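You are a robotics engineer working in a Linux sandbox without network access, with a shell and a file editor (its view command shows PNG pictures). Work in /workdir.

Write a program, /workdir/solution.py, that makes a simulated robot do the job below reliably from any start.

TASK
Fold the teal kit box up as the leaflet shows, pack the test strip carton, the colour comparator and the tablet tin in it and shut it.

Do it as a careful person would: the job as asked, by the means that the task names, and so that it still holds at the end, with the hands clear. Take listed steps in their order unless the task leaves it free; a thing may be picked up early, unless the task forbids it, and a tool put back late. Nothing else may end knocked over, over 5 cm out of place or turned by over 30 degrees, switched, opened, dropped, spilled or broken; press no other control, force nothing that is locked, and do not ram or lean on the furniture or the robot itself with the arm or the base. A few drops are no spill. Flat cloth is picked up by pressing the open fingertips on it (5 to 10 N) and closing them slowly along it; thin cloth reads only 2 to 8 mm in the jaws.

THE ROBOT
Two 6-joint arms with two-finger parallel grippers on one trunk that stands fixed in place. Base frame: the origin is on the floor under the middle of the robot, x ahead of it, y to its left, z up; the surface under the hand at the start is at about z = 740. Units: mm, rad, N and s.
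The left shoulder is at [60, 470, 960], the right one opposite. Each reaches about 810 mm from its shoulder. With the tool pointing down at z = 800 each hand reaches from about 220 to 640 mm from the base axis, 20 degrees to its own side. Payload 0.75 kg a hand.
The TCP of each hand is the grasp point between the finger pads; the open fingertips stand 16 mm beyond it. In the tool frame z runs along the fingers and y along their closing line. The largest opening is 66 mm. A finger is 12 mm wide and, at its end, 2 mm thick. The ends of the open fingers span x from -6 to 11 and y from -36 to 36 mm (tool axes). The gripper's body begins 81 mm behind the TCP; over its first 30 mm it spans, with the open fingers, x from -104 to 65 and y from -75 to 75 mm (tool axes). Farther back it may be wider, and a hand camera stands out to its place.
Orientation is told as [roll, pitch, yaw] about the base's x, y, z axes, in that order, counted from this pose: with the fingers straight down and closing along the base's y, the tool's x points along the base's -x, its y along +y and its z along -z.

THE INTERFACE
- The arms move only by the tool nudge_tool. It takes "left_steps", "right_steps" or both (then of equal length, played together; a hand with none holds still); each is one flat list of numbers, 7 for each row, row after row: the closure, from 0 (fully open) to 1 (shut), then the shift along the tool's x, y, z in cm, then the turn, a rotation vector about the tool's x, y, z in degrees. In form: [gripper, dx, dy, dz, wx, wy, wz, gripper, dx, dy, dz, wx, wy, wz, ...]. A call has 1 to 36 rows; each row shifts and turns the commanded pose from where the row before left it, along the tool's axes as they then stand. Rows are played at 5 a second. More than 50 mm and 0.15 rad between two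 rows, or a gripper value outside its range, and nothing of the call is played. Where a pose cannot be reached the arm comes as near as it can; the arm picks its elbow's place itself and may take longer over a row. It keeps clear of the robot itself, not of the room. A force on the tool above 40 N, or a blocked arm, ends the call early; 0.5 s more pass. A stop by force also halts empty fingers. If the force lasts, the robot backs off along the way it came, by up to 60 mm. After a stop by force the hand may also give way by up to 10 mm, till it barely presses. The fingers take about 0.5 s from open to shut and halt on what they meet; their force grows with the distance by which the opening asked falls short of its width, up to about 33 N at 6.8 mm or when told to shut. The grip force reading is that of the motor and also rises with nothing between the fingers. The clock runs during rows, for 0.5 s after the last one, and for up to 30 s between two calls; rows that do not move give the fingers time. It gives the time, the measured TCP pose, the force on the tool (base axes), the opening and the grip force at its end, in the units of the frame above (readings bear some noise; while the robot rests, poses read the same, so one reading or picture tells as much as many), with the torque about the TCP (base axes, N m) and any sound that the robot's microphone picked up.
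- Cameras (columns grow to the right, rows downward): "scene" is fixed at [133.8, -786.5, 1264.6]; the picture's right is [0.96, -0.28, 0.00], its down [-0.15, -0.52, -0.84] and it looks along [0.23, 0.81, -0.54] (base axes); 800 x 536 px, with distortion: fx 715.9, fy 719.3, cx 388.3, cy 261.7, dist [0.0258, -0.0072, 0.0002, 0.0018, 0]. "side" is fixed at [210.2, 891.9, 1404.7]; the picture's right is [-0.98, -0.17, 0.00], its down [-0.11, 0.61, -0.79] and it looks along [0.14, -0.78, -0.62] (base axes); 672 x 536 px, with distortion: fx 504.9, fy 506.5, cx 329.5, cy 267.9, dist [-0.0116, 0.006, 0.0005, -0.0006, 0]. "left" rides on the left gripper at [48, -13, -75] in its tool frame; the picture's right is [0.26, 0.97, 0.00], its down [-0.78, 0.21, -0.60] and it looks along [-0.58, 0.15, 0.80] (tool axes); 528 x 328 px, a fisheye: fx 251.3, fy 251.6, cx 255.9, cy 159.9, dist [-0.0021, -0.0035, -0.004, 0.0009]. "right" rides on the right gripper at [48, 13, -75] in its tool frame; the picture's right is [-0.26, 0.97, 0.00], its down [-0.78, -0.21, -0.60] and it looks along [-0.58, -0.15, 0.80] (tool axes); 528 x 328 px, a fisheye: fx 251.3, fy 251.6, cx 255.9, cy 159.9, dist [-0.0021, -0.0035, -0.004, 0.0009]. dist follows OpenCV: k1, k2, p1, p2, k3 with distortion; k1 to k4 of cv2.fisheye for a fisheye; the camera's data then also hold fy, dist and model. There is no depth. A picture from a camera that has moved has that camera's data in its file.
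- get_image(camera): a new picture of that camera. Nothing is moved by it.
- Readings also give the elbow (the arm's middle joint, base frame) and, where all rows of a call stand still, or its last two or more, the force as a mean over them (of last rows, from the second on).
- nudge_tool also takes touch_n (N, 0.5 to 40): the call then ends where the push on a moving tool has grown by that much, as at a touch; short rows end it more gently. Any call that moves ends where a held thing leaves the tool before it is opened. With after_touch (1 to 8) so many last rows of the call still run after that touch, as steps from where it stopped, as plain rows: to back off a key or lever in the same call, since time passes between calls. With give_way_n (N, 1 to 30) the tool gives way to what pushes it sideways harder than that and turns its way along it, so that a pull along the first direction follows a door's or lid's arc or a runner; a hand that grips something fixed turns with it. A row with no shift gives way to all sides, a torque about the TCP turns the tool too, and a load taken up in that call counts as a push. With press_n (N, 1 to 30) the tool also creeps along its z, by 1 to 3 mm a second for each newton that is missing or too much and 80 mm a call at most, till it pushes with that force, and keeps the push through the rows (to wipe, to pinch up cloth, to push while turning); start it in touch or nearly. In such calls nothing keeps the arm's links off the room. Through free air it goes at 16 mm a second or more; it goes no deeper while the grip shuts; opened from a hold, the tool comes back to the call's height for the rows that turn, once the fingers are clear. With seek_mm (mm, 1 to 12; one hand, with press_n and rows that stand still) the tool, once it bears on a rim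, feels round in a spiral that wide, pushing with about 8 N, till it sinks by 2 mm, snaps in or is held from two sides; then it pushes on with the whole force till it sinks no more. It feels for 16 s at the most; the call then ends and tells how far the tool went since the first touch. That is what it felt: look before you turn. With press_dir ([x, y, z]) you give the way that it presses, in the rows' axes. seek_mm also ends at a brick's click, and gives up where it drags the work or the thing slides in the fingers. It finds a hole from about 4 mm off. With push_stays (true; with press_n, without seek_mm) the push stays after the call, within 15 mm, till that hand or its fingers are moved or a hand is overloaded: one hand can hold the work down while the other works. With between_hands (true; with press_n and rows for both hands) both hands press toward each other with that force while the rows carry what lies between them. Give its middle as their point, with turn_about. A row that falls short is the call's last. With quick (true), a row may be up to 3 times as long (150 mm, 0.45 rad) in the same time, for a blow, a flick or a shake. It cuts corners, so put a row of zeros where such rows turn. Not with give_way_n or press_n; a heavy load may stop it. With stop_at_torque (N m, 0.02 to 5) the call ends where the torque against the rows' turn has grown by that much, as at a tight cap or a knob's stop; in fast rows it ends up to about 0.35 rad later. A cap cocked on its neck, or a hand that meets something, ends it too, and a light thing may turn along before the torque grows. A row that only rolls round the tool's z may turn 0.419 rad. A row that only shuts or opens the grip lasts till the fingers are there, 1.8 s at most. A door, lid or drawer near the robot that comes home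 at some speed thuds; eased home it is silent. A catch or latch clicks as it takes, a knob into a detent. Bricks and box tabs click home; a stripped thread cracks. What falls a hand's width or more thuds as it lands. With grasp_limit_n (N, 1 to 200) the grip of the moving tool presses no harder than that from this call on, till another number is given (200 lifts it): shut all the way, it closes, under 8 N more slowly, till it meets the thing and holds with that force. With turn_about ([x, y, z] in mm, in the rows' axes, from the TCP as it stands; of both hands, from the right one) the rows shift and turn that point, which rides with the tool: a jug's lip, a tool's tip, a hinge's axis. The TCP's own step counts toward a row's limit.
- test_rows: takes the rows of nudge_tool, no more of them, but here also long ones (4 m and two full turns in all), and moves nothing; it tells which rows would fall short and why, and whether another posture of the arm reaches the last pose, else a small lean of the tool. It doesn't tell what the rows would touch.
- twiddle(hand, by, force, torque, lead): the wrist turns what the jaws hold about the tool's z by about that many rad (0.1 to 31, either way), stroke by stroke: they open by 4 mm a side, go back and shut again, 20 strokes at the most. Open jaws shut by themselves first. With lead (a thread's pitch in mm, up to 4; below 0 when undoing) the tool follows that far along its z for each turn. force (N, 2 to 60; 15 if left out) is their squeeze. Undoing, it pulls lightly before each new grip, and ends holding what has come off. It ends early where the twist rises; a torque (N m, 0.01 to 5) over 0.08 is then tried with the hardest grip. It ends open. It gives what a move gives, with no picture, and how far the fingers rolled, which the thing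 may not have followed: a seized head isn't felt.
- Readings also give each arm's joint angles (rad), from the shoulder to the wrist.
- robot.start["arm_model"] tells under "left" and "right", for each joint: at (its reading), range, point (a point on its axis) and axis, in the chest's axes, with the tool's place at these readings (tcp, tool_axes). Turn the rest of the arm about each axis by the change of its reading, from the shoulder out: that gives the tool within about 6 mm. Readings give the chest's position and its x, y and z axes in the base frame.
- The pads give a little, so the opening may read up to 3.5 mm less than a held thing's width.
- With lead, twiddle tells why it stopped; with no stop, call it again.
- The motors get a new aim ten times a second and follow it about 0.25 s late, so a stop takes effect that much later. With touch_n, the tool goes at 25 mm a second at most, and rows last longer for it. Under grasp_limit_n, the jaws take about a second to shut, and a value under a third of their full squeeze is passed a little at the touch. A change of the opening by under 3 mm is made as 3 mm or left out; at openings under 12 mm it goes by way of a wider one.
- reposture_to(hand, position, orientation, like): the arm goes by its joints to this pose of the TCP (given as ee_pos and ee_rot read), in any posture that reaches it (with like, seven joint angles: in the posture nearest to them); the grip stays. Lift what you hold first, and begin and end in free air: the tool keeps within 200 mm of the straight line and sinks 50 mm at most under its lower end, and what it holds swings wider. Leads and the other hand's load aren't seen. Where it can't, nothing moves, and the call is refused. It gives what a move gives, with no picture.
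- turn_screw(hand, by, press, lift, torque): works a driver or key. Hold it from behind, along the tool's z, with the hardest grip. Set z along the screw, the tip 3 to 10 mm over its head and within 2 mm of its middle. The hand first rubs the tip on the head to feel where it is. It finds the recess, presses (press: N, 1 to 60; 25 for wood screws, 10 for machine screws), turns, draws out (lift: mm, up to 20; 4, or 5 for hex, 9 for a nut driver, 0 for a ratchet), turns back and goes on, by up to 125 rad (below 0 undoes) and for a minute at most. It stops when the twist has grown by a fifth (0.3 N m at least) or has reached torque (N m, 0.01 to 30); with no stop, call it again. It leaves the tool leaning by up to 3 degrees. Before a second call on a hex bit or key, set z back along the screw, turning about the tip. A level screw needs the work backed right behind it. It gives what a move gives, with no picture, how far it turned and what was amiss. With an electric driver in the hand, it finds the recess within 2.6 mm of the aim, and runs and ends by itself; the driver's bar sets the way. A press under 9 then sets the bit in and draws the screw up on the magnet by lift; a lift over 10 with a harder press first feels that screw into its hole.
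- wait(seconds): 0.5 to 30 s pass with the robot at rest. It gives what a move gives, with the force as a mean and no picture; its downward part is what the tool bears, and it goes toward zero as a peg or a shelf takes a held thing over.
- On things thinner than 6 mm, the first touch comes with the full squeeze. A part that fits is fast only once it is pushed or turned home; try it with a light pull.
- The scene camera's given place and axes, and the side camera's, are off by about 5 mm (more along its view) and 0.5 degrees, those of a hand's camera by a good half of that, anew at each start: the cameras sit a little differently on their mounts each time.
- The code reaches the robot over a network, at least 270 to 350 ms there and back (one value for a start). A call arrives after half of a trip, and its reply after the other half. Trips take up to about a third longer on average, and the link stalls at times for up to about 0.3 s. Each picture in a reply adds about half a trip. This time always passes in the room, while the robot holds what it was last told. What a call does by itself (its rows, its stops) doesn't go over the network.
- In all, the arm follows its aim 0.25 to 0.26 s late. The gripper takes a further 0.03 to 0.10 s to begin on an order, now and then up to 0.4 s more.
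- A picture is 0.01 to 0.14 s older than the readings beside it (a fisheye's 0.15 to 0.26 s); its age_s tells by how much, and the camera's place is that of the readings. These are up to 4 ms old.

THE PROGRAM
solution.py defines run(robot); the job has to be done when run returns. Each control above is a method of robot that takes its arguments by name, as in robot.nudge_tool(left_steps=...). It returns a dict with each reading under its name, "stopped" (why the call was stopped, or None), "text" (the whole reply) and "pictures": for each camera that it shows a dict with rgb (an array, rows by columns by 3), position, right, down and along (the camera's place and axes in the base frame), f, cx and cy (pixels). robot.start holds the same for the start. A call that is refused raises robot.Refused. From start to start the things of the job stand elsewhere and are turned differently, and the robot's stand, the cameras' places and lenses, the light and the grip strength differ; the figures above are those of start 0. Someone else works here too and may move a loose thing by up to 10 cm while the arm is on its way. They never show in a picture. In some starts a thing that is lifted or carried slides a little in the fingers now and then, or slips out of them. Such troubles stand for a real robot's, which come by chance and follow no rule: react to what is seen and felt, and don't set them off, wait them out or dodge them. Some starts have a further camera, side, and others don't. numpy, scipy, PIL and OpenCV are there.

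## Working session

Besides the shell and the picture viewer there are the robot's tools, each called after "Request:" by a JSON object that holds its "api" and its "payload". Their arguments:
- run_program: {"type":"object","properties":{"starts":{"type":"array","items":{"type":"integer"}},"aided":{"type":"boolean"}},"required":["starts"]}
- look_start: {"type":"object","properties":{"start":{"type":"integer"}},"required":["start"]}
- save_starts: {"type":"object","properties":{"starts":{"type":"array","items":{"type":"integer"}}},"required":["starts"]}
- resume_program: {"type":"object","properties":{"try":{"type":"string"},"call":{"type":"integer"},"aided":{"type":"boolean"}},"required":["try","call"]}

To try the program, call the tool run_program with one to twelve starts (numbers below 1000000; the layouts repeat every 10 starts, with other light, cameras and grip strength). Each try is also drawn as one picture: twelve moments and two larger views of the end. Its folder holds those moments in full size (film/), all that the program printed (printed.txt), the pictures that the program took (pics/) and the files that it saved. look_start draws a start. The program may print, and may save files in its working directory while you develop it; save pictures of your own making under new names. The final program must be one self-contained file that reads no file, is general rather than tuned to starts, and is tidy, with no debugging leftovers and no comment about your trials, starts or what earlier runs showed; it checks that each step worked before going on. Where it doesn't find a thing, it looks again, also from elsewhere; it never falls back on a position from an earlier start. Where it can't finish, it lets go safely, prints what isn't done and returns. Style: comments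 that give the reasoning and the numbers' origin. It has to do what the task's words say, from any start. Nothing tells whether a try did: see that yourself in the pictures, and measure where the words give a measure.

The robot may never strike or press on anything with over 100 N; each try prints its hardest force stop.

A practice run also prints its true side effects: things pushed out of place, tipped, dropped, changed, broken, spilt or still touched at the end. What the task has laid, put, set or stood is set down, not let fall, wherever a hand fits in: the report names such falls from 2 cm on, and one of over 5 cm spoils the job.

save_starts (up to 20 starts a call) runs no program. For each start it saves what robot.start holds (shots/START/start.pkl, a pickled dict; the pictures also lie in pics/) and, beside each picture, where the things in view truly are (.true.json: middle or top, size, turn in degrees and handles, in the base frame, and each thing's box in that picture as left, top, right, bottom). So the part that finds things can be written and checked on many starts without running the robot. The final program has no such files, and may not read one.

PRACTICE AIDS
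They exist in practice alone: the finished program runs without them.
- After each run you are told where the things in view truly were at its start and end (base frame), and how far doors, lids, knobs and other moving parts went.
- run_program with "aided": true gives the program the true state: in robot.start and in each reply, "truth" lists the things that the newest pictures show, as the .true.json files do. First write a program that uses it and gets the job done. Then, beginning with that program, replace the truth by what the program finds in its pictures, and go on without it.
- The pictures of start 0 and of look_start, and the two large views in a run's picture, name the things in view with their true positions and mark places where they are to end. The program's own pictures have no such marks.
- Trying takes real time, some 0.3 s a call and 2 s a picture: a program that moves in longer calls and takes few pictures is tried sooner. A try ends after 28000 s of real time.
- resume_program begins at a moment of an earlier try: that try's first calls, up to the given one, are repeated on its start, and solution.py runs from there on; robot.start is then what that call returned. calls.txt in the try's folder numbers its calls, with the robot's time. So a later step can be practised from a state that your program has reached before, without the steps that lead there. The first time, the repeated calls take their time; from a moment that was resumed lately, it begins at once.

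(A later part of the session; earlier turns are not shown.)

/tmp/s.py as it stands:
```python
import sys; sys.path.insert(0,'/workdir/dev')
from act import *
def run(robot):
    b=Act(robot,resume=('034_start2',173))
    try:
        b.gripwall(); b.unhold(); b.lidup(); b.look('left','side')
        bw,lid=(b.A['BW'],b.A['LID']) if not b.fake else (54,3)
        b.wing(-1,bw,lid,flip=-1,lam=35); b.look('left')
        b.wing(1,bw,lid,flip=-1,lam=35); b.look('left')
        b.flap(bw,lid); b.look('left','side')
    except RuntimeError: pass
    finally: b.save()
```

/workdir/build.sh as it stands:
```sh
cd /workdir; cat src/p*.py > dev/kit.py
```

```bash
cd /workdir && cat src/p5*.py
```

```text
STRIP = ('front wall', 'wall top', 'inner wall')


class Folder(Lookout):
    """Folds the box.

    A crease springs back to about 0.6 of the angle at which it was held for 8 s, so each one is
    held well beyond its place. Two numbers in a row such as (0, 40) are x and y in the box's frame.
    """

    creased = pressed = False       # what the front wall's pictures cannot tell

    def reach_for(self, hand, aim, way=Z, far=80, near=14):
        """Comes up to an aim from one side and learns there by how much the arm falls short."""
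        self.move({hand: aim.but(way * far, swing=True)})
        self.check_unmoved()
        self.move({hand: aim.but(way * near)}, 20, trim=True)
        self.check_unmoved()

    def feel_table(self, hand, aim):
        """How much higher than the aim, which is meant to touch the table, the hand finds it."""
        self.reach_for(hand, aim, near=12)
        self.move({hand: [aim, aim.but(force=-4 * Z)]}, 4)
        return (self.arms[hand].reached(self.reading) - aim.tip)[2]

    def check_unmoved(self):
        """Someone may have moved the box since it was last seen, unless a hand holds it."""
        if not self.holding and agreement([self.view('scene')], self.box) < .4:
            raise Setback('the box has been moved')

    def hold_down(self, hand, x, y, along, closing, force=20):
        aim = Aim(self.box.at(x, y, 3), self.box.tool(along, closing), 0)
        self.reach_for(hand, aim)
        self.holding[hand] = aim.but(force=-force * Z)
        self.move({hand: [aim, self.holding[hand]]}, 5)

    def bracing(self, force=0 * Z):
        """The holding hand's aim, with a force against the other hand's push."""
        return {hand: aim.but(force=aim.force + force) for hand, aim in self.holding.items()}

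    def release(self):
        for hand in list(self.holding):
            aim = self.holding.pop(hand).but(force=0 * Z)
            aim.width = aim.width or 36 * (self.width(hand) > 5)
            self.move({hand: [aim, aim, aim.but(Z * 15), aim.but(Z * 15, back=100, step=30)]}, 6)

    def lies_at(self, x, y, yaw, slack=1):
        return (np.abs(self.box.pose - [x, y, np.radians(yaw)]) < slack * np.array([8, 10, .06])).all()

    def slide_blank(self, x, y, yaw):
        """Drags the blank by two fingertips, one on the lid and one on the base. They slip a little."""
        goal = np.array([x, y, np.radians(yaw)])
        way = [Box(self.box.pose + u * (goal - self.box.pose)) for u in np.linspace(0, 1, 5)]
        aims = {}
        for hand, spot in (('left', 200), ('right', -25)):
            points = [box.at(0, spot, 3) for box in way]
            farthest = max(points, key=lambda point: np.linalg.norm(point - shoulder(hand)))
            axes = upright(hand, farthest + Z * 60) @ DOWN
            pull = 7 * unit(points[-1] - points[0])
            aims[hand] = [Aim(point, axes, 0, pull - 12 * Z) for point in points]
        first, last = ({hand: path[k].but(force=0 * Z) for hand, path in aims.items()} for k in (0, -1))
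        self.move({hand: [aim.but(Z * 70, swing=True), aim.but(Z * 14, step=15)] for hand, aim in first.items()}, trim=True)
        self.check_unmoved()
        self.move({hand: [first[hand], first[hand].but(force=-12 * Z), *path] for hand, path in aims.items()}, 6)
        self.move({hand: [aim, aim.but(Z * 15), aim.but(Z * 80, step=30)] for hand, aim in last.items()}, 6)

    # A panel that lies flat on the table is prised up by its edge: a fingertip slides along the
    # table, pushes on the edge toward the hinge, and carries it up by friction.

    def edge_aims(self, hinge, out, length, axes, finger):
        """Gives the aim of a finger at the edge of a panel that stands at an angle, or deep behind it."""
        hinge = self.box.at(*hinge, HALF_CARD)
        across = np.cross(out, Z)
        along = unit(axes[:, 2] - across * (axes[:, 2] @ across))

        def at(angle, deep=0, gap=0, inward=0, onward=0, down=0, width=OPEN):
            radial, normal = out * cos(angle) + Z * sin(angle), Z * cos(angle) - out * sin(angle)
            behind = deep * (along if along @ normal < 0 else -radial)
            point = hinge + radial * length - normal * HALF_CARD + behind + gap * out
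            return Aim(point, axes, width, onward * normal - inward * radial - down * Z, finger)

        return at

    def prise(self, hand, at, out, push, down, lift, top):
        self.reach_for(hand, at(0, gap=7))
        self.move({hand: [at(0, gap=7), at(0, gap=7, down=2), at(0, inward=3, down=2), at(0, inward=.7 * push, down=3)],
                   **self.bracing(out * .3 * push)}, 3)
        self.move({hand: at(0, inward=push, down=down), **self.bracing(out * .5 * push)}, 3)
        self.move({hand: [at(a, inward=push, onward=lift * (1 + a / 40)) for a in range(0, top + 1, 5)]}, 6)
        self.wait(3)
        clear = at(top - 25, gap=12)
        self.move({hand: [at(top - 10, inward=4, onward=2), at(top - 20), clear, clear.but(Z * 80, step=30)], **self.bracing()}, 6)

    def take_side(self, name):
        """One hand holds the base down; the other, which is returned with its aims, works on a side wall.

        The first leans away, to leave room. The second hardly leans along the edge, or only a corner
        of its fingertip would bear on the card.
        """
        if name == 'near side':
            self.hold_down('right', 55, 25, [.05, .75, -1], Y, 23)
            hand, sx, y = 'left', -1, 35
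        else:
            self.hold_down('left', -25, -40, [.15, -.75, -1], Y, 23)
            hand, sx, y = 'right', 1, -50
        out, axes = sx * self.box.axes[:, 0], self.box.tool([-.21 * sx, .08 * sx, -1], sx * X)
        return hand, self.edge_aims((sx * BASE_X, y), out, WALL, axes, 1), out

    def prise_side(self, name):
        self.prise(*self.take_side(name), push=16 + 2 * self.tries, down=10, lift=3, top=40)

    def fold_side(self, name):
        """The finger goes behind the raised edge and takes the wall over to 135 degrees."""
        hand, at, _ = self.take_side(name)
        start = min(self.box.angles[name], 65)
        deep = min(14, WALL * sin(start) - 1)
        self.reach_for(hand, at(start, deep, gap=12), near=10)
        rising = [at(a, np.interp(a, [start, 70], [deep, 14]), inward=np.interp(a, [45, 75], [6, 0]), onward=3)
                  for a in np.linspace(start, 90, 8)[1:]]
        # The hand closes half way, or its other finger would meet the base.
        over = [at(a, 14, onward=4, width=32) for a in np.linspace(90, 135, 5)]
        self.move({hand: [at(start, deep, gap=9), at(start, deep, inward=6, onward=1), *rising, *over]}, 7)
        self.wait(8)
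        back = [at(a, 14, width=32) for a in np.linspace(135, 60, 5)]
        self.move({hand: [*back, back[-1].but(Z * 70, step=30)]}, 10)

    def fold_ear(self, name):
        """Pinches an ear from above, 40 mm from its hinge, and twists it in by 150 degrees."""
        sx, sy = (-1 if 'near' in name else 1), (-1 if 'front' in name else 1)
        if sy < 0:
            self.hold_down('left', 0, 60, [.15, -.55, -1], -X, 15)
        else:
            self.hold_down('right', 0, -48, [0, .45, -1], X, 15)
        hand = 'right' if sy < 0 else 'left'

        def at(angle, width, x=104):
            twist = turn(Z * np.radians(sx * sy * angle))
            point = np.array([sx * x, sy * EAR_Y, 27]) + twist @ Y * sy * 40
            return Aim(self.box.at(*point), self.box.axes @ twist @ tool_axes(-Z, X * sx * sy), width)

        # The side wall leans outward, and the pinch draws it upright.
        start, top_x = self.box.angles[name], BASE_X + 45 * cos(self.box.angles[PANELS[name][0]])
        self.reach_for(hand, at(start, 34, top_x), far=70, near=38)
        self.move({hand: [at(start, 34, top_x), at(start, 16, 103)]}, 10)
        self.pinch(hand, at(start, 0, 102))
        self.move({hand: [at(a, 0, np.interp(a, [0, 45], [102, 104])) for a in np.linspace(start, 150, 16)[1:]]}, 15)
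        self.wait(8)
        self.move({hand: [*(at(a, 0) for a in range(140, 89, -10)), at(90, 20), at(90, 20), at(90, 20).but(Z * 70, step=30)]}, 15)

    # The front wall, the wall top and the inner wall lie in one strip, and are the right hand's.

    def hold_behind_front(self, y=30):
        self.hold_down('left', 0, y, [.15, -.8, -1], -X)

    def strip_end(self):
        """The height of the strip's end over the table."""
        return self.box.on('inner wall', 0, INNER_END, -HALF_CARD)[2] - TABLE

    def bend(self):
        """The two close creases' angles together; pictures cannot tell them apart."""
        return self.box.angles['wall top'] + self.box.angles['inner wall']

    def prise_strip(self):
        """The strip bends at all three creases, so that its end turns about a point 118 mm from the middle."""
        self.hold_behind_front()
        out = -self.box.axes[:, 1]
        at = self.edge_aims((0, -118), out, -INNER_END - 118, self.box.tool([0, .21, -1], Y), -1)
        self.prise('right', at, out, push=15 + 3 * self.tries, down=6, lift=2, top=30)

    def strip_aim(self, wall, top, inner, deep, width=0, finger=0):
        """The fingers lie along the inner wall and reach so deep from its end, with the creases at these angles."""
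        strip = self.box.folded(dict(zip(STRIP, (wall, top, inner))))
        return Aim(strip.on('inner wall', 0, INNER_END + deep, finger * HALF_CARD),
                   strip.turns[INDEX['inner wall']] @ tool_axes(Y, Z), width, finger=finger)

    def pinch(self, hand, aim):
        self.move({hand: [aim.but(width=12), aim, aim, aim]}, 8)
        if not 1 < self.width(hand) < 4.5:
            raise Setback('the card is not between the fingers')

    def raise_strip(self):
        """Takes the strip by its end and stands it up straight, so that it is the lowest crease that gives."""
        self.hold_behind_front(10)
        # The fingers slope by 47 degrees at least, which keeps the gripper off the table.
        wall = max(5, self.box.angles['front wall'])
        bend = max(47 - wall, self.bend())
        lifted, out = self.strip_aim(wall, 0, bend, 20, OPEN, -1), -self.box.axes[:, 1]
        end = Aim(self.box.on('inner wall', 0, INNER_END, -HALF_CARD), lifted.axes, OPEN, finger=-1)
        height = max(4.5, self.strip_end() - 20 * sin(wall + bend))
        under = end.but(back=(height - self.strip_end()) / sin(wall + bend))
        # So sloping a finger would dig in if it were pushed along the table. It feels for it, and keeps over it.
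        under = under.but(Z * self.feel_table('right', under.but(out * 25 - Z * height)))
        self.move({'right': [under.but(out * 25 + Z * 10), under.but(out * 20)]}, 5, trim=True)
        self.move({'right': [under.but(out * 4), under.but(Z * 3), lifted]}, 6, trim=True)
        self.move({'right': self.strip_aim(wall, 0, bend, 20, 30, -1)}, 8)
        self.pinch('right', self.strip_aim(wall, 0, bend, 20))
        self.move({'right': [self.strip_aim(wall + (72 - wall) * u, 0, bend * (1 - u), 24) for u in np.linspace(0, 1, 6)[1:]]}, 8)
        self.wait(8)
        loose = self.strip_aim(42, 6, 6, 24, 30)
        self.move({'right': [self.strip_aim(57, 3, 3, 24), loose.but(width=0), loose, loose, loose.but(back=60, step=20)]}, 8)

    def crease_strip(self):
        """Pinches the strip across the wall top and creases that, or the inner wall's crease would take all the bend."""
        self.hold_behind_front()
        wall, bend = self.box.angles['front wall'], self.bend()
        astride = self.strip_aim(wall, bend, 0, 58, 30)
        self.reach_for('right', astride, -astride.axes[:, 2], far=110, near=20)
        self.move({'right': astride}, 5, trim=True)
        self.pinch('right', astride.but(width=0))
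        # The front wall goes down again meanwhile, so that the hand does not lean into the other one.
        self.move({'right': [self.strip_aim(wall + (6 - wall) * u, bend + (119 - bend) * u, 0, 57.5)
                             for u in np.linspace(0, 1, 9)[1:]]}, 10)
        self.wait(8)
        self.creased = True
        loose = self.strip_aim(25, 72, 0, 57, 30)
        self.move({'right': [self.strip_aim(16, 90, 0, 57), loose.but(width=0), loose, loose, loose.but(back=80, step=20)]}, 8)

    def roll_strip(self):
        """One finger raises the front wall from outside; closing, the other draws the inner wall in."""
        self.hold_behind_front()

        def at(y, z, width, tilt=0, finger=-1):
            return Aim(self.box.at(0, y, z), self.box.tool([0, sin(tilt), -cos(tilt)], Y), width, finger=finger)

        def on_wall(angle, height, width, tilt):
            point = self.box.folded({'front wall': angle}).on('front wall', 0, -BASE_Y - height, -HALF_CARD)
            return at(0, 0, width, tilt).but(point - self.box.at(0, 0, 0))

        start = max(45, self.box.angles['front wall'] + 5)
        self.move({'right': [at(-150, 125, OPEN, 10).but(swing=True), at(-190, 110, OPEN, 25), at(-185, 60, OPEN, 25),
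                             at(-165, 18, OPEN, 35).but(step=15)]}, trim=True)
        for path in ([at(-150, 6, OPEN, 35), at(-126, 6, OPEN, 35), on_wall(start - 5, 44, OPEN, 35), on_wall(start, 44, OPEN, 35)],
                     [on_wall(max(start, 60), 44, OPEN, 40), on_wall(75, 44, OPEN, 50)],
                     [on_wall(82, 44, OPEN, 58)],       # tilted so far, the upper finger clears the strip's end
                     [on_wall(80, 25, OPEN, 58)]):
            self.move({'right': path}, 6, trim=True)
        self.move({'right': [on_wall(82, 18, 62, 48), on_wall(84, 18, 52, 35), on_wall(86, 18, 43, 20), on_wall(88, 18, 34, 8),
                             on_wall(89, 17, 24, 0), on_wall(90, 16, 16, 0)]}, 4)
        shut = at(-77, 16, 0, finger=0)
        for _ in range(5):
            self.move({'right': [shut] * 4}, 4)
            self.wait(6)
            if self.width('right') < 11:
                break
            # The inner wall has stuck half way. Its crease gives with time, and a lower grip has more leverage.
            self.move({'right': [at(-71, 22, 30, finger=0)] * 2}, 6, trim=True)
            self.move({'right': at(-70, 15, 30, finger=0)}, 4)
        self.ease_tabs_in()

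    def ease_tabs_in(self):
        """A hard grip flattens the double wall, so that its tabs pass their slots. Easing it lets them in."""
        shut = self.front_wall_aim(self.box).but(Z * -2)
        for grip in (200, 14, 10, 8, 6, 5, 4, 3):
            self.move({'right': [shut.but(force=-15 * Z)] * 4}, 4, grasp_limit_n=grip)
        loose = shut.but(width=36)
        self.move({'right': [shut, loose, loose, loose.but(Z * 80, step=30)]}, 6, grasp_limit_n=200)

    def press_tabs(self):
        """A push on the wall top drives the tabs home, each with a click."""
        top = Aim(self.box.at(0, -76, 57), self.box.tool(-Z, -X), 50)
        self.reach_for('right', top, near=10)
        self.move({'right': [top, top.but(force=-18 * Z)]}, 4)
        self.wait(4)
        self.move({'right': [top, top.but(Z * 10), top.but(Z * 60, step=30)]}, 4)
        self.pressed = True
        if self.clicks < 2:
            self.hold_front_wall()
            del self.holding['right']
            self.ease_tabs_in()

    # From here on the box is held by its double front wall.

    def front_wall_aim(self, box, tilt=0):
        """The grip on the front wall, with the box tipped forward about its front edge."""
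        tip = turn(X * np.radians(tilt))
        return Aim(box.at(*(tip @ [0, 5, 18] - Y * 83)), box.axes @ tip @ DOWN, 0)

    def hold_front_wall(self):
        grip = self.front_wall_aim(self.box)
        self.reach_for('right', grip.but(width=36), near=4)
        self.move({'right': [grip.but(width=36), grip, grip, grip]}, 6)
        self.holding['right'] = grip
        if not 6 < self.width('right') < 12:
            raise Setback('the front wall is not between the fingers')

    def shift_box(self, x, y, yaw):
        self.hold_front_wall()
        self.holding['right'] = self.front_wall_aim(Box([x, y, np.radians(yaw)]))
        self.move(self.holding, 8)

    def raise_back_wall(self):
        """Tipping the box lifts the flap off the table; the left hand's finger goes under it and swings the lid up."""
        self.hold_front_wall()

        def at(y, z, lean):
            return Aim(self.box.at(0, y, z), self.box.tool([0, -sin(lean), -cos(lean)], Y), OPEN, finger=1)

        def under(angle):
            return at(BASE_Y + 228 * cos(angle) + HALF_CARD * sin(angle), HALF_CARD + 228 * sin(angle) - HALF_CARD * cos(angle),
                      np.interp(angle, [25, 90], [45, 10]))

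        self.move({'left': at(355, 90, 45).but(swing=True)})
        self.move({'right': self.front_wall_aim(self.box, 7)}, 3)
        self.move({'left': at(355, 22, 45)}, 15, trim=True)
        self.move({'left': [at(345, 15, 45), at(312, 15, 45), under(10)]}, 10)
        self.holding['right'].force = -4 * Z
        self.move({'left': under(18), **self.holding}, 6)
        self.move({'left': [under(a) for a in np.linspace(18, 97, 9)[1:]]}, 15)
        self.wait(8)
        self.move({'left': [*(under(a) for a in np.linspace(97, 50, 5)[1:]), under(50).but(back=60)]}, 20)

    def pinch_and_fold(self, at, start, top, rest):
        """The left hand takes a panel between its fingers, holds it at the top angle and lets it come back."""
        self.hold_front_wall()
        path = [at(a) for a in (*np.linspace(start, top, 15), *np.linspace(top, rest, 6))]
        # Of the two ways round, the one that keeps the last joint farther from its stop.
        path = min(path, [aim.flipped() for aim in path], key=lambda aims: max(abs(aim.joints('left')[5]) for aim in aims))
        self.reach_for('left', path[0].but(width=60), -path[0].axes[:, 2], near=40)
        self.move({'left': [path[0].but(width=width) for width in (60, 30)]}, 10)
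        self.pinch('left', path[0])
        self.move({'left': path[1:15]}, 15)
        self.wait(8)
        loose = path[-1].but(width=26)
        self.move({'left': [*path[16:], loose, loose, loose.but(back=80, step=30)]}, 15)

    def fold_wing(self, name):
        """The fingers come along the wing's crease and take only its far corner, so that they fit between it and the lid.

        A wing that rests at less than 82 degrees lands on the side wall when the lid is shut.
        """
        sx = -1 if name == 'near wing' else 1

        def at(angle):
            box = self.box.folded({name: angle})
            axes = box.turns[INDEX[name]] @ tool_axes([-sx * sin(5), -cos(5), 0], -Z)
            return Aim(box.on(name, sx * (WING_X + 39), 256), axes, 0)

        self.pinch_and_fold(at, self.box.angles[name], 158, 90)

    def fold_flap(self, name):
        def at(angle):
            box = self.box.folded({name: angle})
            return Aim(box.on(name, 0, FLAP_Y + 7), box.turns[INDEX[name]] @ tool_axes(-Y, -Z), 0)

        self.pinch_and_fold(at, self.box.angles[name], 112, 68)

    def shut_lid(self):
        """The left hand swings the lid over from behind; the right tucks the flap in and presses the lid home."""
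        def from_behind(wall, lid, radius, pitch, width=0):
            point = self.box.folded({'back wall': wall, 'lid': lid}).on('lid', 0, LID_Y + radius, -HALF_CARD)
            axes = self.box.tool([0, -cos(pitch), -sin(pitch)], [0, sin(pitch), -cos(pitch)])
            return Aim(point, axes, width, finger=-1)

        def astride(lid, flap, on_lid, on_flap):
            """One fingertip on the lid and one on the flap, so far from the crease between them."""
            box = self.box.folded({'back wall': 90, 'lid': lid, 'flap': flap})
            upper, lower = box.on('lid', 0, FLAP_Y - on_lid, -HALF_CARD), box.on('flap', 0, FLAP_Y + on_flap, -HALF_CARD)
            axes = tool_axes(np.cross(upper - lower, self.box.axes[:, 0]), upper - lower)
            return Aim(upper, axes, np.linalg.norm(upper - lower), finger=1)

        ahead = -self.box.axes[:, 1]
        on_wall = Aim(self.box.at(0, -76, 60), self.box.tool([0, 1, -1.1], X), 50)
        self.reach_for('right', on_wall, far=50, near=12)
        self.holding['right'] = on_wall.but(force=-14 * Z)
        self.move({'right': [on_wall, self.holding['right']]}, 4)

        wall, lid = self.box.angles['back wall'], self.box.angles['lid']
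        under = from_behind(wall - 10, lid, 125, max(20, lid + 8))
        self.move({'left': [from_behind(0, 0, 0, 45).but(swing=True, tip=self.box.at(0, 340, 230)),
                            under.but(tip=self.box.at(0, 340, under.tip[2] - TABLE + 10))]}, trim=True)
        self.move({'left': under}, 15, trim=True)
        self.move({'left': [from_behind(a, lid, 125, max(20, lid + 8)) for a in np.linspace(wall, 90, 5)]}, 15, trim=True)
        self.move({'left': [from_behind(90, max(lid, 15), 120, 26), from_behind(90, max(lid, 30), 120, 32),
                            from_behind(90, max(lid, 32), 118, 42, OPEN)]}, 8, trim=True)
        # The upper finger slides down the lid, until the lower one can back up the back wall.
        self.move({'left': [from_behind(90, 42, 85, 52, OPEN), from_behind(90, 52, 47, 60, OPEN)]}, 8, trim=True)
        stop = from_behind(90, 54, 46, 35, OPEN)
        self.move({'left': stop}, 8, trim=True)

        self.holding = {'left': stop}
        waiting = astride(54, 55, 25, 32)
        self.move({'right': [on_wall, on_wall.but(Z * 5), on_wall.but(Z * 35 + ahead * 60, step=20)]}, 6)
        self.move({'right': [on_wall.but(Z * 105 + ahead * 80), waiting.but(back=60, swing=True), waiting.but(back=15)]}, trim=True)
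        # The flap's tip meets the front wall with the lid at 72 degrees. By then it has to point inward.
        for lid, flap, on_lid, on_flap in ((56, 60, 25, 32), (58, 80, 24, 28), (60, 100, 23, 26), (62, 118, 22, 24),
                                           (68, 118, 22, 24), (74, 118, 22, 23), (79, 112, 22, 20)):
            push = ahead * np.interp(flap, [60, 118], [0, 4])
            self.move({'right': astride(lid, flap, on_lid, on_flap), 'left': stop.but(force=push)}, 6, trim=True)
        # At the end one fingertip is on the wall top, and keeps the other from pushing the lid below it.
        flush = Aim(self.box.at(0, -68, 56), self.box.tool([0, .05, -1], Y), 18)
        self.move({'right': flush.but(Z * 27), 'left': stop}, 6, trim=True)
        self.move({'right': [flush, flush.but(force=-10 * Z)]}, 4)
        self.wait(8)
        self.holding = {'right': flush}
        self.move({'left': [stop.but(back=80), stop.but(Z * 80, back=80)]})
```

```bash
cd /workdir && cat src/p6*.py; cat dev/stub_all.py; ls dev; cat s.py
```

```text
# Where each item goes in the box, with its long side across the box. That leaves room for the
# fingers between the items and the walls, and for the wings and the flap along the walls.
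SLOTS = {CARTON: (35, -26), COMPARATOR: (35, 33), TIN: (-54, 0)}
WHOLE_TABLE = (200, 700, -640, 680)
FAR = 530       # beyond this x an upright hand may come near the leaflet, or out of reach


def footprint(name, pose):
    length, width, _ = SIZE[name]
    corners = np.array(list(itertools.product((-length / 2, length / 2), (-width / 2, width / 2), (0,))))
    return corners @ turn(pose[2] * Z).T + [pose[0], pose[1], TABLE]


class Packer(Folder):
    """Moves the three items."""

    def search_items(self, names):
        """Each hand looks over its end of the table, in bands that overlap by half."""
        views = self.overview()
        for x, y in ((450, 230), (350, 305), (450, 380), (350, 455), (450, 530)):
            views += self.look_from({hand: self.perch(hand, x, y * side) for hand, side in SIDE.items()})
        for name in names:
            self.items[name] = find_item(name, views, WHOLE_TABLE)

    def grips(self, hand, name, pose, goal):
        """The aims at which the hand takes an item across its width, and sets it down at the goal."""
        def easier(aim, other):
            return min(aim, other, key=lambda aim: abs(aim.joints(hand)[5]))

        here, there = np.r_[pose[:2], self.floor(pose) + 4], np.r_[goal[:2], self.floor(goal) + 4]
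        yaw = goal[2] if name == TIN else pose[2]
        take = Aim(here, turn(Z * yaw) @ DOWN, OPEN)
        take = easier(take, take.flipped())
        # The gripper's housing stands out by 104 mm along the tool's -x. Leaning takes it back from the leaflet.
        if here[0] > FAR and take.axes[:, 0] @ unit([700, 50, here[2]] - here) < -.2:
            take.axes = take.axes @ turn(Y * np.radians(-20))
        take.axes = upright(hand, here + Z * 30, take.axes) @ take.axes
        put = easier(*(Aim(there, turn(Z * (goal[2] - yaw + flip)) @ take.axes, 0) for flip in (0, np.pi)))
        put.axes = upright(hand, there, put.axes) @ put.axes
        return take, put

    def floor(self, pose):
        x, y, _ = (np.r_[pose[:2], TABLE] - self.box.origin) @ self.box.axes
        return TABLE + 2 * HALF_CARD * (abs(x) < BASE_X and abs(y) < BASE_Y)

    def close_look(self, hand, name, pose, grip):
        """Two pictures with the fingertips 100 mm over an item, so that glare spoils one of them at most."""
        hover = grip.but(grip.axes[:, 0] * 12, back=115, width=OPEN)
        aside = grip.axes[:, 1] * np.sign(grip.axes[:, 1] @ (shoulder(hand) - grip.tip)) * 70
        views = self.look_from({hand: hover.but(aside + Z * 25)}) + self.look_from({hand: hover})
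        return find_item(name, views, (pose[0] - 60, pose[0] + 60, pose[1] - 60, pose[1] + 60), self.floor(pose))

    def move_item(self, name, goal):
        """Carries an item to the goal, as low as the things on the way allow, and sets it down."""
        pose, self.items[name] = self.items[name], None
        hand, other = ('left', 'right') if pose[1] > self.box.pose[1] + 40 else ('right', 'left')
        self.move({hand: self.perch(hand, 400, np.clip(pose[1], -540, 540)).but(swing=True),
                   other: self.perch(other, 380, 330 * SIDE[other]).but(swing=True)})
        for _ in range(4):
            before, pose = pose, self.close_look(hand, name, pose, self.grips(hand, name, pose, goal)[0])
            if pose is None:
                raise Setback(f'the {name} is no longer where it was')
            if np.linalg.norm((pose - before)[:2]) < 5 and abs(wrap(pose[2] - before[2], np.pi)) < .1:
                break
        take, put = self.grips(hand, name, pose, goal)
        width = SIZE[name][1]
        self.move({hand: [take.but(back=30)] * 3}, 15, trim=True)
        if self.still_there(hand, name, pose) < .3:
            raise Setback(f'the {name} has been moved')
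        self.move({hand: take}, 8, trim=True)
        # 15 N holds the items, which weigh under 1 N, and does not crush the carton.
        self.move({hand: [take.but(width=0)] * 7}, grasp_limit_n=15)
        self.carrying = hand
        self.check_grip(name)
        self.move({hand: [take.but(Z * 10, width=0, step=8), *self.carry(take.but(width=0), put)]}, 20, trim=True)
        self.check_grip(name)
        self.move({hand: put.but(Z * 8)}, 10, trim=True)
        self.move({hand: [put, put.but(force=-3 * Z), put.but(force=-3 * Z)]}, 4)
        self.check_grip(name)
        self.carrying = None
        loose = put.but(width=min(OPEN, width + 12))
        self.move({hand: [put, loose, loose, loose, loose.but(back=30), loose.but(back=80, step=25)]}, 8, grasp_limit_n=200)
        self.items[name] = self.close_look(hand, name, goal, put)
        self.move({hand: self.here(hand).but(Z * 110 + unit(shoulder(hand) - put.tip) * 40)})

    def still_there(self, hand, name, pose):
        return likeness(name, self.view(hand), pose, self.floor(pose))

    def check_grip(self, name):
        """The pads give, so the opening reads up to 3.5 mm less than the item's width."""
        if not -7 < self.width(self.carrying) - SIZE[name][1] < 4:
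            raise Setback(f'the {name} is not between the fingers')

    def carry(self, take, put):
        """The way from one aim to the other: 35 mm up, which clears the other items, or 20 mm over the card."""
        card = self.box.place(EDGE_POINTS[:, 0].astype(int), EDGE_POINTS[:, 2:5])
        turning = np.r_[min(take.tip[0], 440), take.tip[1:]]
        line = np.linspace(turning, put.tip, 2 + int(np.linalg.norm(put.tip - turning) / 20))
        heights = []
        for point in line:
            near = card[np.linalg.norm((card - point)[:, :2], axis=1) < 75]
            heights.append(max([35, *(near[:, 2] + 20 - TABLE)]))
        # Rising all the way up to the highest point and sinking after it keeps the way smooth.
        heights = np.minimum(np.maximum.accumulate(heights), np.maximum.accumulate(heights[::-1])[::-1])
        # The item is turned while the hand moves in from the leaflet, joint by joint, which cannot wind the wrist up.
        return [take.but(Z * heights[0]),
                *(put.but(tip=point + Z * height, swing=not k) for k, (point, height) in enumerate(zip(line, heights)))]

    def in_the_way(self, name):
        """The blank and the hands that fold it need y from -250 to 390. A far item is fetched too, to be packed upright."""
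        pose = self.items[name]
        corners = footprint(name, pose)
        return pose[0] > FAR or (corners[:, 1].max() > -250 and corners[:, 1].min() < 390)

    def set_aside(self, name):
        pose = self.items[name]
        others = [other[:2] for key, other in self.items.items() if key != name and other is not None]
        rows = (450,) if pose[1] > self.box.pose[1] + 40 else (-320, -420)
        spots = [np.array(spot) for spot in itertools.product(range(330, 511, 20), rows)]
        self.move_item(name, np.r_[min(spots, key=lambda spot: np.linalg.norm(spot - pose[:2]) + sum(
            20 * max(0, 115 - np.linalg.norm(spot - other)) for other in others)), 0])

    def is_packed(self, name):
        if self.items[name] is None:
            return False
        x, y, _ = ((footprint(name, self.items[name]) - self.box.origin) @ self.box.axes).T
        return np.abs(x).max() < 90 and -62 < y.min() and y.max() < 72

    def pack(self, name):
        self.move_item(name, np.r_[self.box.at(*SLOTS[name], 0)[:2], self.box.pose[2]])
import sys; sys.path.insert(0,'/workdir/dev')
from devjob import *
def run(robot): go(robot,verbose=0)
__pycache__
act.py
bot0.py
bot1.py
devjob.py
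kin.py
kit.py
mot.py
shim.py
stub_all.py
stub_last.py
vis.py
"""condensed logs: python3 s.py [run number] """
import sys,glob,re
R=sorted(glob.glob('/workdir/runs/*')); n=int(sys.argv[1]) if len(sys.argv)>1 else int(R[-1].split('/')[-1][:3])
for r in sorted(glob.glob(f'/workdir/runs/{n:03d}_*')):
    out=[]; g=[0,0]
    for l in open(r+'/log.txt'):
        l=re.sub(r'\s+',' ',l).strip().replace("'",'')
        if 'MARK' in l or 'click, click' in l or 'left the tool' in l and 'LET' not in l: continue
        if ' survey ' in l and 'err' in l:
            e=[abs(int(x)) for x in re.search(r'err (\S+)',l)[1].split(',')]; A=re.findall(r'(\w+)=(-?\d+)/(-?\d+)',l)
            if max(e[:2])<4 and e[2]<2 and all(abs(int(a)-int(b))<7 or k in('WT','IW') or (k=='FL' and (int(b)<0 or int(b)>80)) for k,a,b in A):
                t=' '.join(f'{k}{b}' for k,a,b in A if k not in('LID',) and not k.endswith('E')); out+=[t]*bool(t); continue
        if ' close ' in l or ' search ' in l:
            if 'None' not in l and all(abs(int(a)-g[0])<5 and abs(int(b)-g[1])<5 and abs(int(c))<5 for a,b,c in re.findall(r'(-?\d+),(-?\d+),(-?\d+)',l)): continue
        if 'gauge' in l: g=[float(x) for x in re.search(r'gauge \[(.*?)\]',l)[1].split()]
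        if 'THERE' in l: out.append(l.split('THERE ')[1]); continue
        out.append('\n  '+l[:170]+'\n ' if not l.startswith(('cal','cpu','END')) else l[:170])
    print('==',r.split('/')[-1],' | '.join(out).replace('\n  | \n','\n').replace('| \n','\n'))
    p=[l for l in open(r+'/printed.txt').read().split('\n') if l.strip()]
    if p: print('PRINTED',*p[-4:],sep='\n')
```

```bash
cd /workdir && cat dev/devjob.py; cat ed.py; cat l.sh; cat solution.py; ls runs | tail -8; nproc
```

```text
from shim import *
class Dev(Shim,Job):
    cheat=False; gauge=np.zeros(3); stop_after=None; tries=0
    def calibrate(s):
        v=super().calibrate()
        if s.tpose() is not None: s.gauge=s.box.pose-s.tpose()
        log('cal box',I(s.box.pose*[1,1,57.3]),'gauge',s.gauge*[1,1,57.3],'edge',s.table_edge,'agree',round(min(agreement([w],s.box) for w in v),2)); return v
    def survey(s,*outs):
        old=s.box; expected={k:0 for o in outs for k in o}
        try: super().survey(*outs)
        except Unfinished:
            log('SURVEY LOST')
            if not s.cheat: raise
            s.box=Box(old.pose+99,old.angles)
        if s.tpose() is None: log(s.n,'survey',I(s.box.pose*[1,1,57.3]),{AB[k]:round(s.box.angles[k]) for k in dict(expected)}); return
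        e=(s.box.pose-s.tpose()-s.gauge)*[1,1,57.3]; bad={k:a-s.A[k] for k,a in s.box.angles.items() if k in s.A and abs(a-s.A[k])>8}
        log(s.n,'survey',I(s.box.pose*[1,1,57.3]),'err',I(e),' '.join(f'{AB[k]}={s.box.angles[k]:.0f}/{s.A.get(k,-99):.0f}' for k in s.box.angles if k in dict(expected) or k in bad))
        if s.cheat:
            if np.abs(e).max()>5: s.box=Box(s.tpose()+s.gauge,s.box.angles); log('  CHEAT pose')
            if bad: s.box=s.box.folded({k:s.A[k] for k in bad}); log('  CHEAT',[AB[k] for k in bad])
    def let_go(s):
        log(s.n,'LET GO',repr(sys.exc_info()[1])[:110]); super().let_go()
    def ierr(s,n,p):
        if p is None: return None
        if n not in s.T: return I(p*[1,1,57.3])
        return I(np.r_[p[:2]-s.T[n]['centre'][:2],wrap(np.degrees(p[2])-s.T[n]['yaw'],180)*(n!=TIN)])
    def search_items(s,names):
        super().search_items(names); log(s.n,'search',[(n[-6:],s.ierr(n,s.items[n])) for n in names])
    def close_look(s,hand,name,pose,grip):
        p=super().close_look(hand,name,pose,grip); log(s.n,'close',name[-6:],s.ierr(name,p)); return p
    def step(s,what,done,make,*a,**k):
        c=[0]
        def m(): c[0]+=1; make()
        super().step(what,done,m,*a,**k)
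        if c[0]>1+('lock' in what or 'within' in what): log('  RETRIED',what,c[0])
    def trim(s,*hands):
        try: super().trim(*hands)
        finally:
            for h in hands:
                if getattr(s.arms[h],'miss',0)>13:
                    f=sys._getframe(1)
                    while f.f_code.co_name in('move','reach_for'): f=f.f_back
                    log(s.n,'MISS',h,round(s.arms[h].miss),f.f_code.co_name,f.f_lineno)
    def still_there(s,*a):
        v=super().still_there(*a); log(s.n,'THERE',a[1][-6:],round(v,2)); return v
    def check_unmoved(s):
        n=len(s.pics); s.lastv=None
        try: super().check_unmoved()
        finally:
            if s.lastv is not None:
                a=agreement([s.lastv],s.box)
                if a<.6: log(s.n,'UNMOVED?',round(a,2))
                else: del s.pics[n:]
            s.lastv=None
STAGES='calibrate clear_table fold_sides fold_ears fold_front fold_lid pack_items shut'.split()
def new(robot,resume=None):
    if not resume: return Dev(robot).setup()
    s=Dev.__new__(Dev); s.robot=robot; return s.setup(resume)
def go(robot,first='calibrate',last='shut',resume=None,**kw):
    s=new(robot,resume); vars(s).update(kw)
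    try:
        for name in STAGES[STAGES.index(first):STAGES.index(last)+1]:
            getattr(s,name)(); s.mark(name)
    except (Setback,Unfinished,robot.Refused) as e: log('FAILED',repr(e)); s.let_go()
    finally:
        log('END',' '.join(f'{AB[k]}={a:.0f}' for k,a in s.A.items()),'clicks',s.clicks); s.save()
    return s
def sub(f,a,b,n=1):
    import glob
    f=glob.glob('/workdir/src/p%s*'%f)[0] if isinstance(f,int) else f
    s=open(f).read(); assert s.count(a)>=1,(f,a); assert n==0 or s.count(a)==1,('many',a); open(f,'w').write(s.replace(a,b))
def between(f,a,b,new):
    import glob
    f=glob.glob('/workdir/src/p%s*'%f)[0] if isinstance(f,int) else f
    s=open(f).read(); i=s.index(a); j=s.index(b,i+1) if b else len(s); open(f,'w').write(s[:i]+new+s[j:])
# ./l.sh [count of last runs] [width]
for r in $(ls /workdir/runs|tail -${1:-1}); do echo "== $r"; cat /workdir/runs/$r/log.txt | cut -c1-${2:-260} | sed "s/  */ /g; s/\[ /[/g; s/ \]/]/g; s/np.float64//g; s/'//g" | uniq; grep -v '^$' /workdir/runs/$r/printed.txt | tail -4; done
import sys; sys.path.insert(0,'/workdir/dev')
from devjob import *
def run(robot):
    s=new(robot,('054_start18',252)); s.verbose=0; s.tries=0
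    try:
        s.prise_strip(); s.release(); s.survey(PRISED); s.mark(); s.verbose=2
        s.raise_strip(); s.verbose=0; s.release(); s.survey(RAISED)
        s.fold_front(); s.fold_lid()
    except (Setback,Unfinished) as e: log(e)
    finally: s.save()
052_start16
052_start7
053_start13
054_start10
054_start11
054_start15
054_start18
055_start18
2
```

```bash
cd /workdir && sh build.sh && cp dev/kit.py solution.py && cat dev/shim.py
```

```text
"""dev only: logging, records, checkpoints"""
import pickle, os, sys, time, zlib
import kit
from kit import *
from scipy.spatial import cKDTree
np.set_printoptions(precision=1,suppress=True,linewidth=200)
LOG=open('log.txt','w')
def log(*a): print(*a,file=LOG,flush=True)
AB={'near side':'LS','far side':'RS','near front ear':'LFE','far front ear':'RFE','near back ear':'LBE','far back ear':'RBE','front wall':'FW','wall top':'WT','inner wall':'IW','back wall':'BW','lid':'LID','near wing':'LW','far wing':'RW','flap':'FL'}
TN={'left side':'near side','right side':'far side','left front ear':'near front ear','right front ear':'far front ear','left back ear':'near back ear','right back ear':'far back ear','left lid wing':'near wing','right lid wing':'far wing','lid flap':'flap'}
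def _box(x,y,z,n=4): return np.array([[a,b,c] for a in np.linspace(*x,n) for b in np.linspace(*y,n) for c in np.linspace(*z,n)])
def cloud(h,q,w):
    p,R=forward(h,q); wr=p-R[:,2]*200; el=shoulder(h)+turn(-SIDE[h]*q[0]*Z)@turn((q[1]+CRANK)*Y)@Z*UPPER_ARM; P=[]
    for sg in (-1,1):
        for z in np.linspace(16,-45,9):
            u=(16-z)/61; P+=[[x,sg*(w/2+y),z] for x in (-6-18*u,0,6+22*u) for y in (0,2+20*u)]
        P+=list(_box((-20,20),(sg*w/2,sg*(w/2+40)),(-60,-81),3))
    P=np.r_[P,_box((-22,30),(-68,68),(-81,-111),6),_box((-25,30),(-30,30),(-111,-200),5),_box((-106,-55),(-22,22),(-100,-140)),_box((40,64),(-13*SIDE[h]-11,-13*SIDE[h]+11),(-68,-92),3)]
    P=P@R.T+p; d=unit(el-wr); a=unit(np.cross(d,Z)); b=np.cross(d,a)
    return np.r_[P,[wr+d*t+28*(a*np.cos(f)+b*np.sin(f)) for t in np.arange(-20,300,20) for f in np.arange(8)*np.pi/4]]
I=lambda v:','.join(str(int(round(x))) for x in v)
class Shim:
    verbose=True; check=False; sliding=False
    def setup(s,resume=None):
        s.n=0; s.T={}; s.A={}; s.shown={}; s.pics=[]; s.marks={}; s.t0=time.process_time()
        if resume:
            run,n=resume; st=pickle.loads(pickle.load(open(f'/workdir/runs/{run}/marks.pkl','rb'))[n]); vars(s).update(st); s.pics=[]; s.marks={}
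        s.truth(s.robot.start); return s
    def truth(s,r):
        for t in r.get('truth',[]):
            k=t['name'].replace('teal kit box ',''); k=TN.get(k,k); o=s.T.get(k); s.T[k]=t
            if o and k in('teal kit box',*SIZE):
                d=np.subtract(t['centre'],o['centre']); busy=s.holding or s.carrying or min(fingertips(h,a.q)[0][2] for h,a in s.arms.items())<775
                if np.linalg.norm(d)>12 and not busy and s.n-o.get('n',0)<3 and not(k=='teal kit box' and s.sliding): log(s.n,'  MOVED',k,I(d),'to',I(t['centre']),round(t['yaw']))
            t['n']=s.n
            if k in AB: s.A[k]=t['now']
    def tpose(s):
        t=s.T.get('teal kit box'); return None if t is None else np.array([*t['centre'][:2],np.radians(t['yaw'])])
    def changes(s):
        out=[]
        for k,v in s.A.items():
            if abs(v-s.shown.get(k,0))>=2: s.shown[k]=v; out.append(f'{AB[k]}={v:.0f}')
        for k in ('teal kit box',CARTON,TIN,COMPARATOR):
            if k in s.T:
                t=s.T[k]; b=np.array([*t['centre'],t['yaw'],t['tilt']])
                if np.abs(b-s.shown.get(k,0)).max()>2.5: s.shown[k]=b; out.append(f"{k.split()[-1][:4]}=[{I(b)}]")
        return ' '.join(out)
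    def call(s,control,**a):
        r=super().call(control,**a); s.n+=1; s.truth(r)
        if r.get('stopped'): log(s.n,'  STOP',r['stopped'][:100])
        for k in r:
            if k=='heard' or 'out of reach' in k: log(s.n,'  NOTE',k,str(r[k])[:100])
        return r
    def view(s,camera):
        v=super().view(camera); s.pics.append(dict(n=s.n,camera=camera,picture=v.picture,A=dict(s.A),T=dict(s.T),cal=s.calibration.copy(),box=s.box and (s.box.pose,s.box.angles))); v.n=s.n; s.lastv=v; return v
    def move(s,paths,*a,**k):
        f=sys._getframe(1); tag=f'{f.f_code.co_name}:{f.f_lineno}'; s.trace={h:[] for h in SIDE}
        try: super().move(paths,*a,**k)
        finally:
            h=next((h for h in paths if h not in s.holding),list(paths)[0]); c=s.changes()
            if s.box and s.verbose and (c or s.verbose>1):
                arm=s.arms[h]; B=s.box.axes; p=fingertips(h,arm.read_joints(s.reading)+arm.offsets)[0]; aim=paths[h][-1] if isinstance(paths[h],list) else paths[h]
                log(s.n,tag,f"{h[0]} p={I(B.T@(p-s.box.origin))} e={I(B.T@(p-aim.tip))} w={s.width(h):.0f}",c)
    def mark(s,tag=''):
        s.marks[s.n]=pickle.dumps({k:v for k,v in vars(s).items() if k not in('robot','pics','marks','lastv')}); log(s.n,'MARK',tag,f"t={s.reading['time_s']:.0f}")
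    def save(s):
        pickle.dump(s.marks,open('marks.pkl','wb')); pickle.dump(dict(pics=s.pics,mounts=s.mounts,cal=s.calibration),open('pics.pkl','wb')); log('cpu',round(time.process_time()-s.t0),'calls',s.n)
class Fake:
    """stands in for the robot: the arms go where they are told; reports clearances"""
    def __init__(s,start):
        s.start=start; s.r={k:v for k,v in start.items() if k!='pictures'}; s.r['stopped']=None; s.warn=[]
        s.pose={h:(np.array(start[h+'_ee_pos'],float),Rotation.from_euler('xyz',start[h+'_ee_rot']).as_matrix()@DOWN) for h in SIDE}; s.w={h:66 for h in SIDE}; s.job=None; s.q={}
    def wait(s,**k): return s.r
    def nudge_tool(s,**k):
        rows={h:np.reshape(k[h+'_steps'],(-1,7)) for h in SIDE if h+'_steps' in k}; W=dict(reach=0,gap=999,j5=9,lim=9,body=999,table=999,easel=999,card=999,jump=0)
        for i in range(len(next(iter(rows.values())))):
            for h,r in rows.items():
                p,R=s.pose[h]; p,R=s.pose[h]=(p+R@r[i,1:4]*10,R@turn(np.radians(r[i,4:]))); s.w[h]=66*(1-r[i,0]); q=inverse(h,p,R)
                W['jump']=max(W['jump'],np.abs(q-s.q.get(h,q)).max()); s.q[h]=q
                W['reach']=max(W['reach'],np.linalg.norm(p-R[:,2]*200-shoulder(h))); W['j5']=min(W['j5'],q[4]); W['lim']=min(W['lim'],(q-LOWEST).min(),(HIGHEST-q).min())
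            C={h:cloud(h,inverse(h,*s.pose[h]),s.w[h]) for h in SIDE}; W['gap']=min(W['gap'],cKDTree(C['left']).query(C['right'])[0].min())
            for h in rows:
                c=C[h]; W['body']=min(W['body'],np.hypot(np.maximum(c[:,0]-180,0),np.maximum(c[:,2]-835,0)).min())
                if not s.job.arms[h].force.any(): W['table']=min(W['table'],c[162:,2].min()-740)
                m=(np.abs(c[:,1]-100)<350)&(c[:,2]<1010)
                if m.any(): W['easel']=min(W['easel'],(595+.6*(c[m,2]-740)-c[m,0]).min())
                if s.job.box is not None and s.transit:
                    P=s.job.box.place(EDGE_POINTS[:,0].astype(int),EDGE_POINTS[:,2:5]); W['card']=min(W['card'],cKDTree(P).query(c)[0].min())
        for h in rows:
            p,R=s.pose[h]; s.r=dict(s.r); s.r[h+'_ee_pos']=p; s.r[h+'_ee_rot']=Rotation.from_matrix(R@DOWN).as_euler('xyz'); s.r[h+'_grip_width']=s.w[h]
        bad=' '.join(f'{k}={W[k]:.2f}' for k,b in (('reach',W['reach']>598),('gap',W['gap']<20),('j5',W['j5']<.2),('lim',W['lim']<.03),('body',W['body']<12),('table',W['table']<15),('easel',W['easel']<10),('card',W['card']<15),('jump',W['jump']>.4)) if b)
        if bad:
            f=sys._getframe(1)
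            while f.f_code.co_name in('call','move','look_from'): f=f.f_back
            s.warn.append(f'{f.f_code.co_name}:{f.f_lineno} {"".join(h[0] for h in rows)} {bad}')
        return s.r
    transit=False
```

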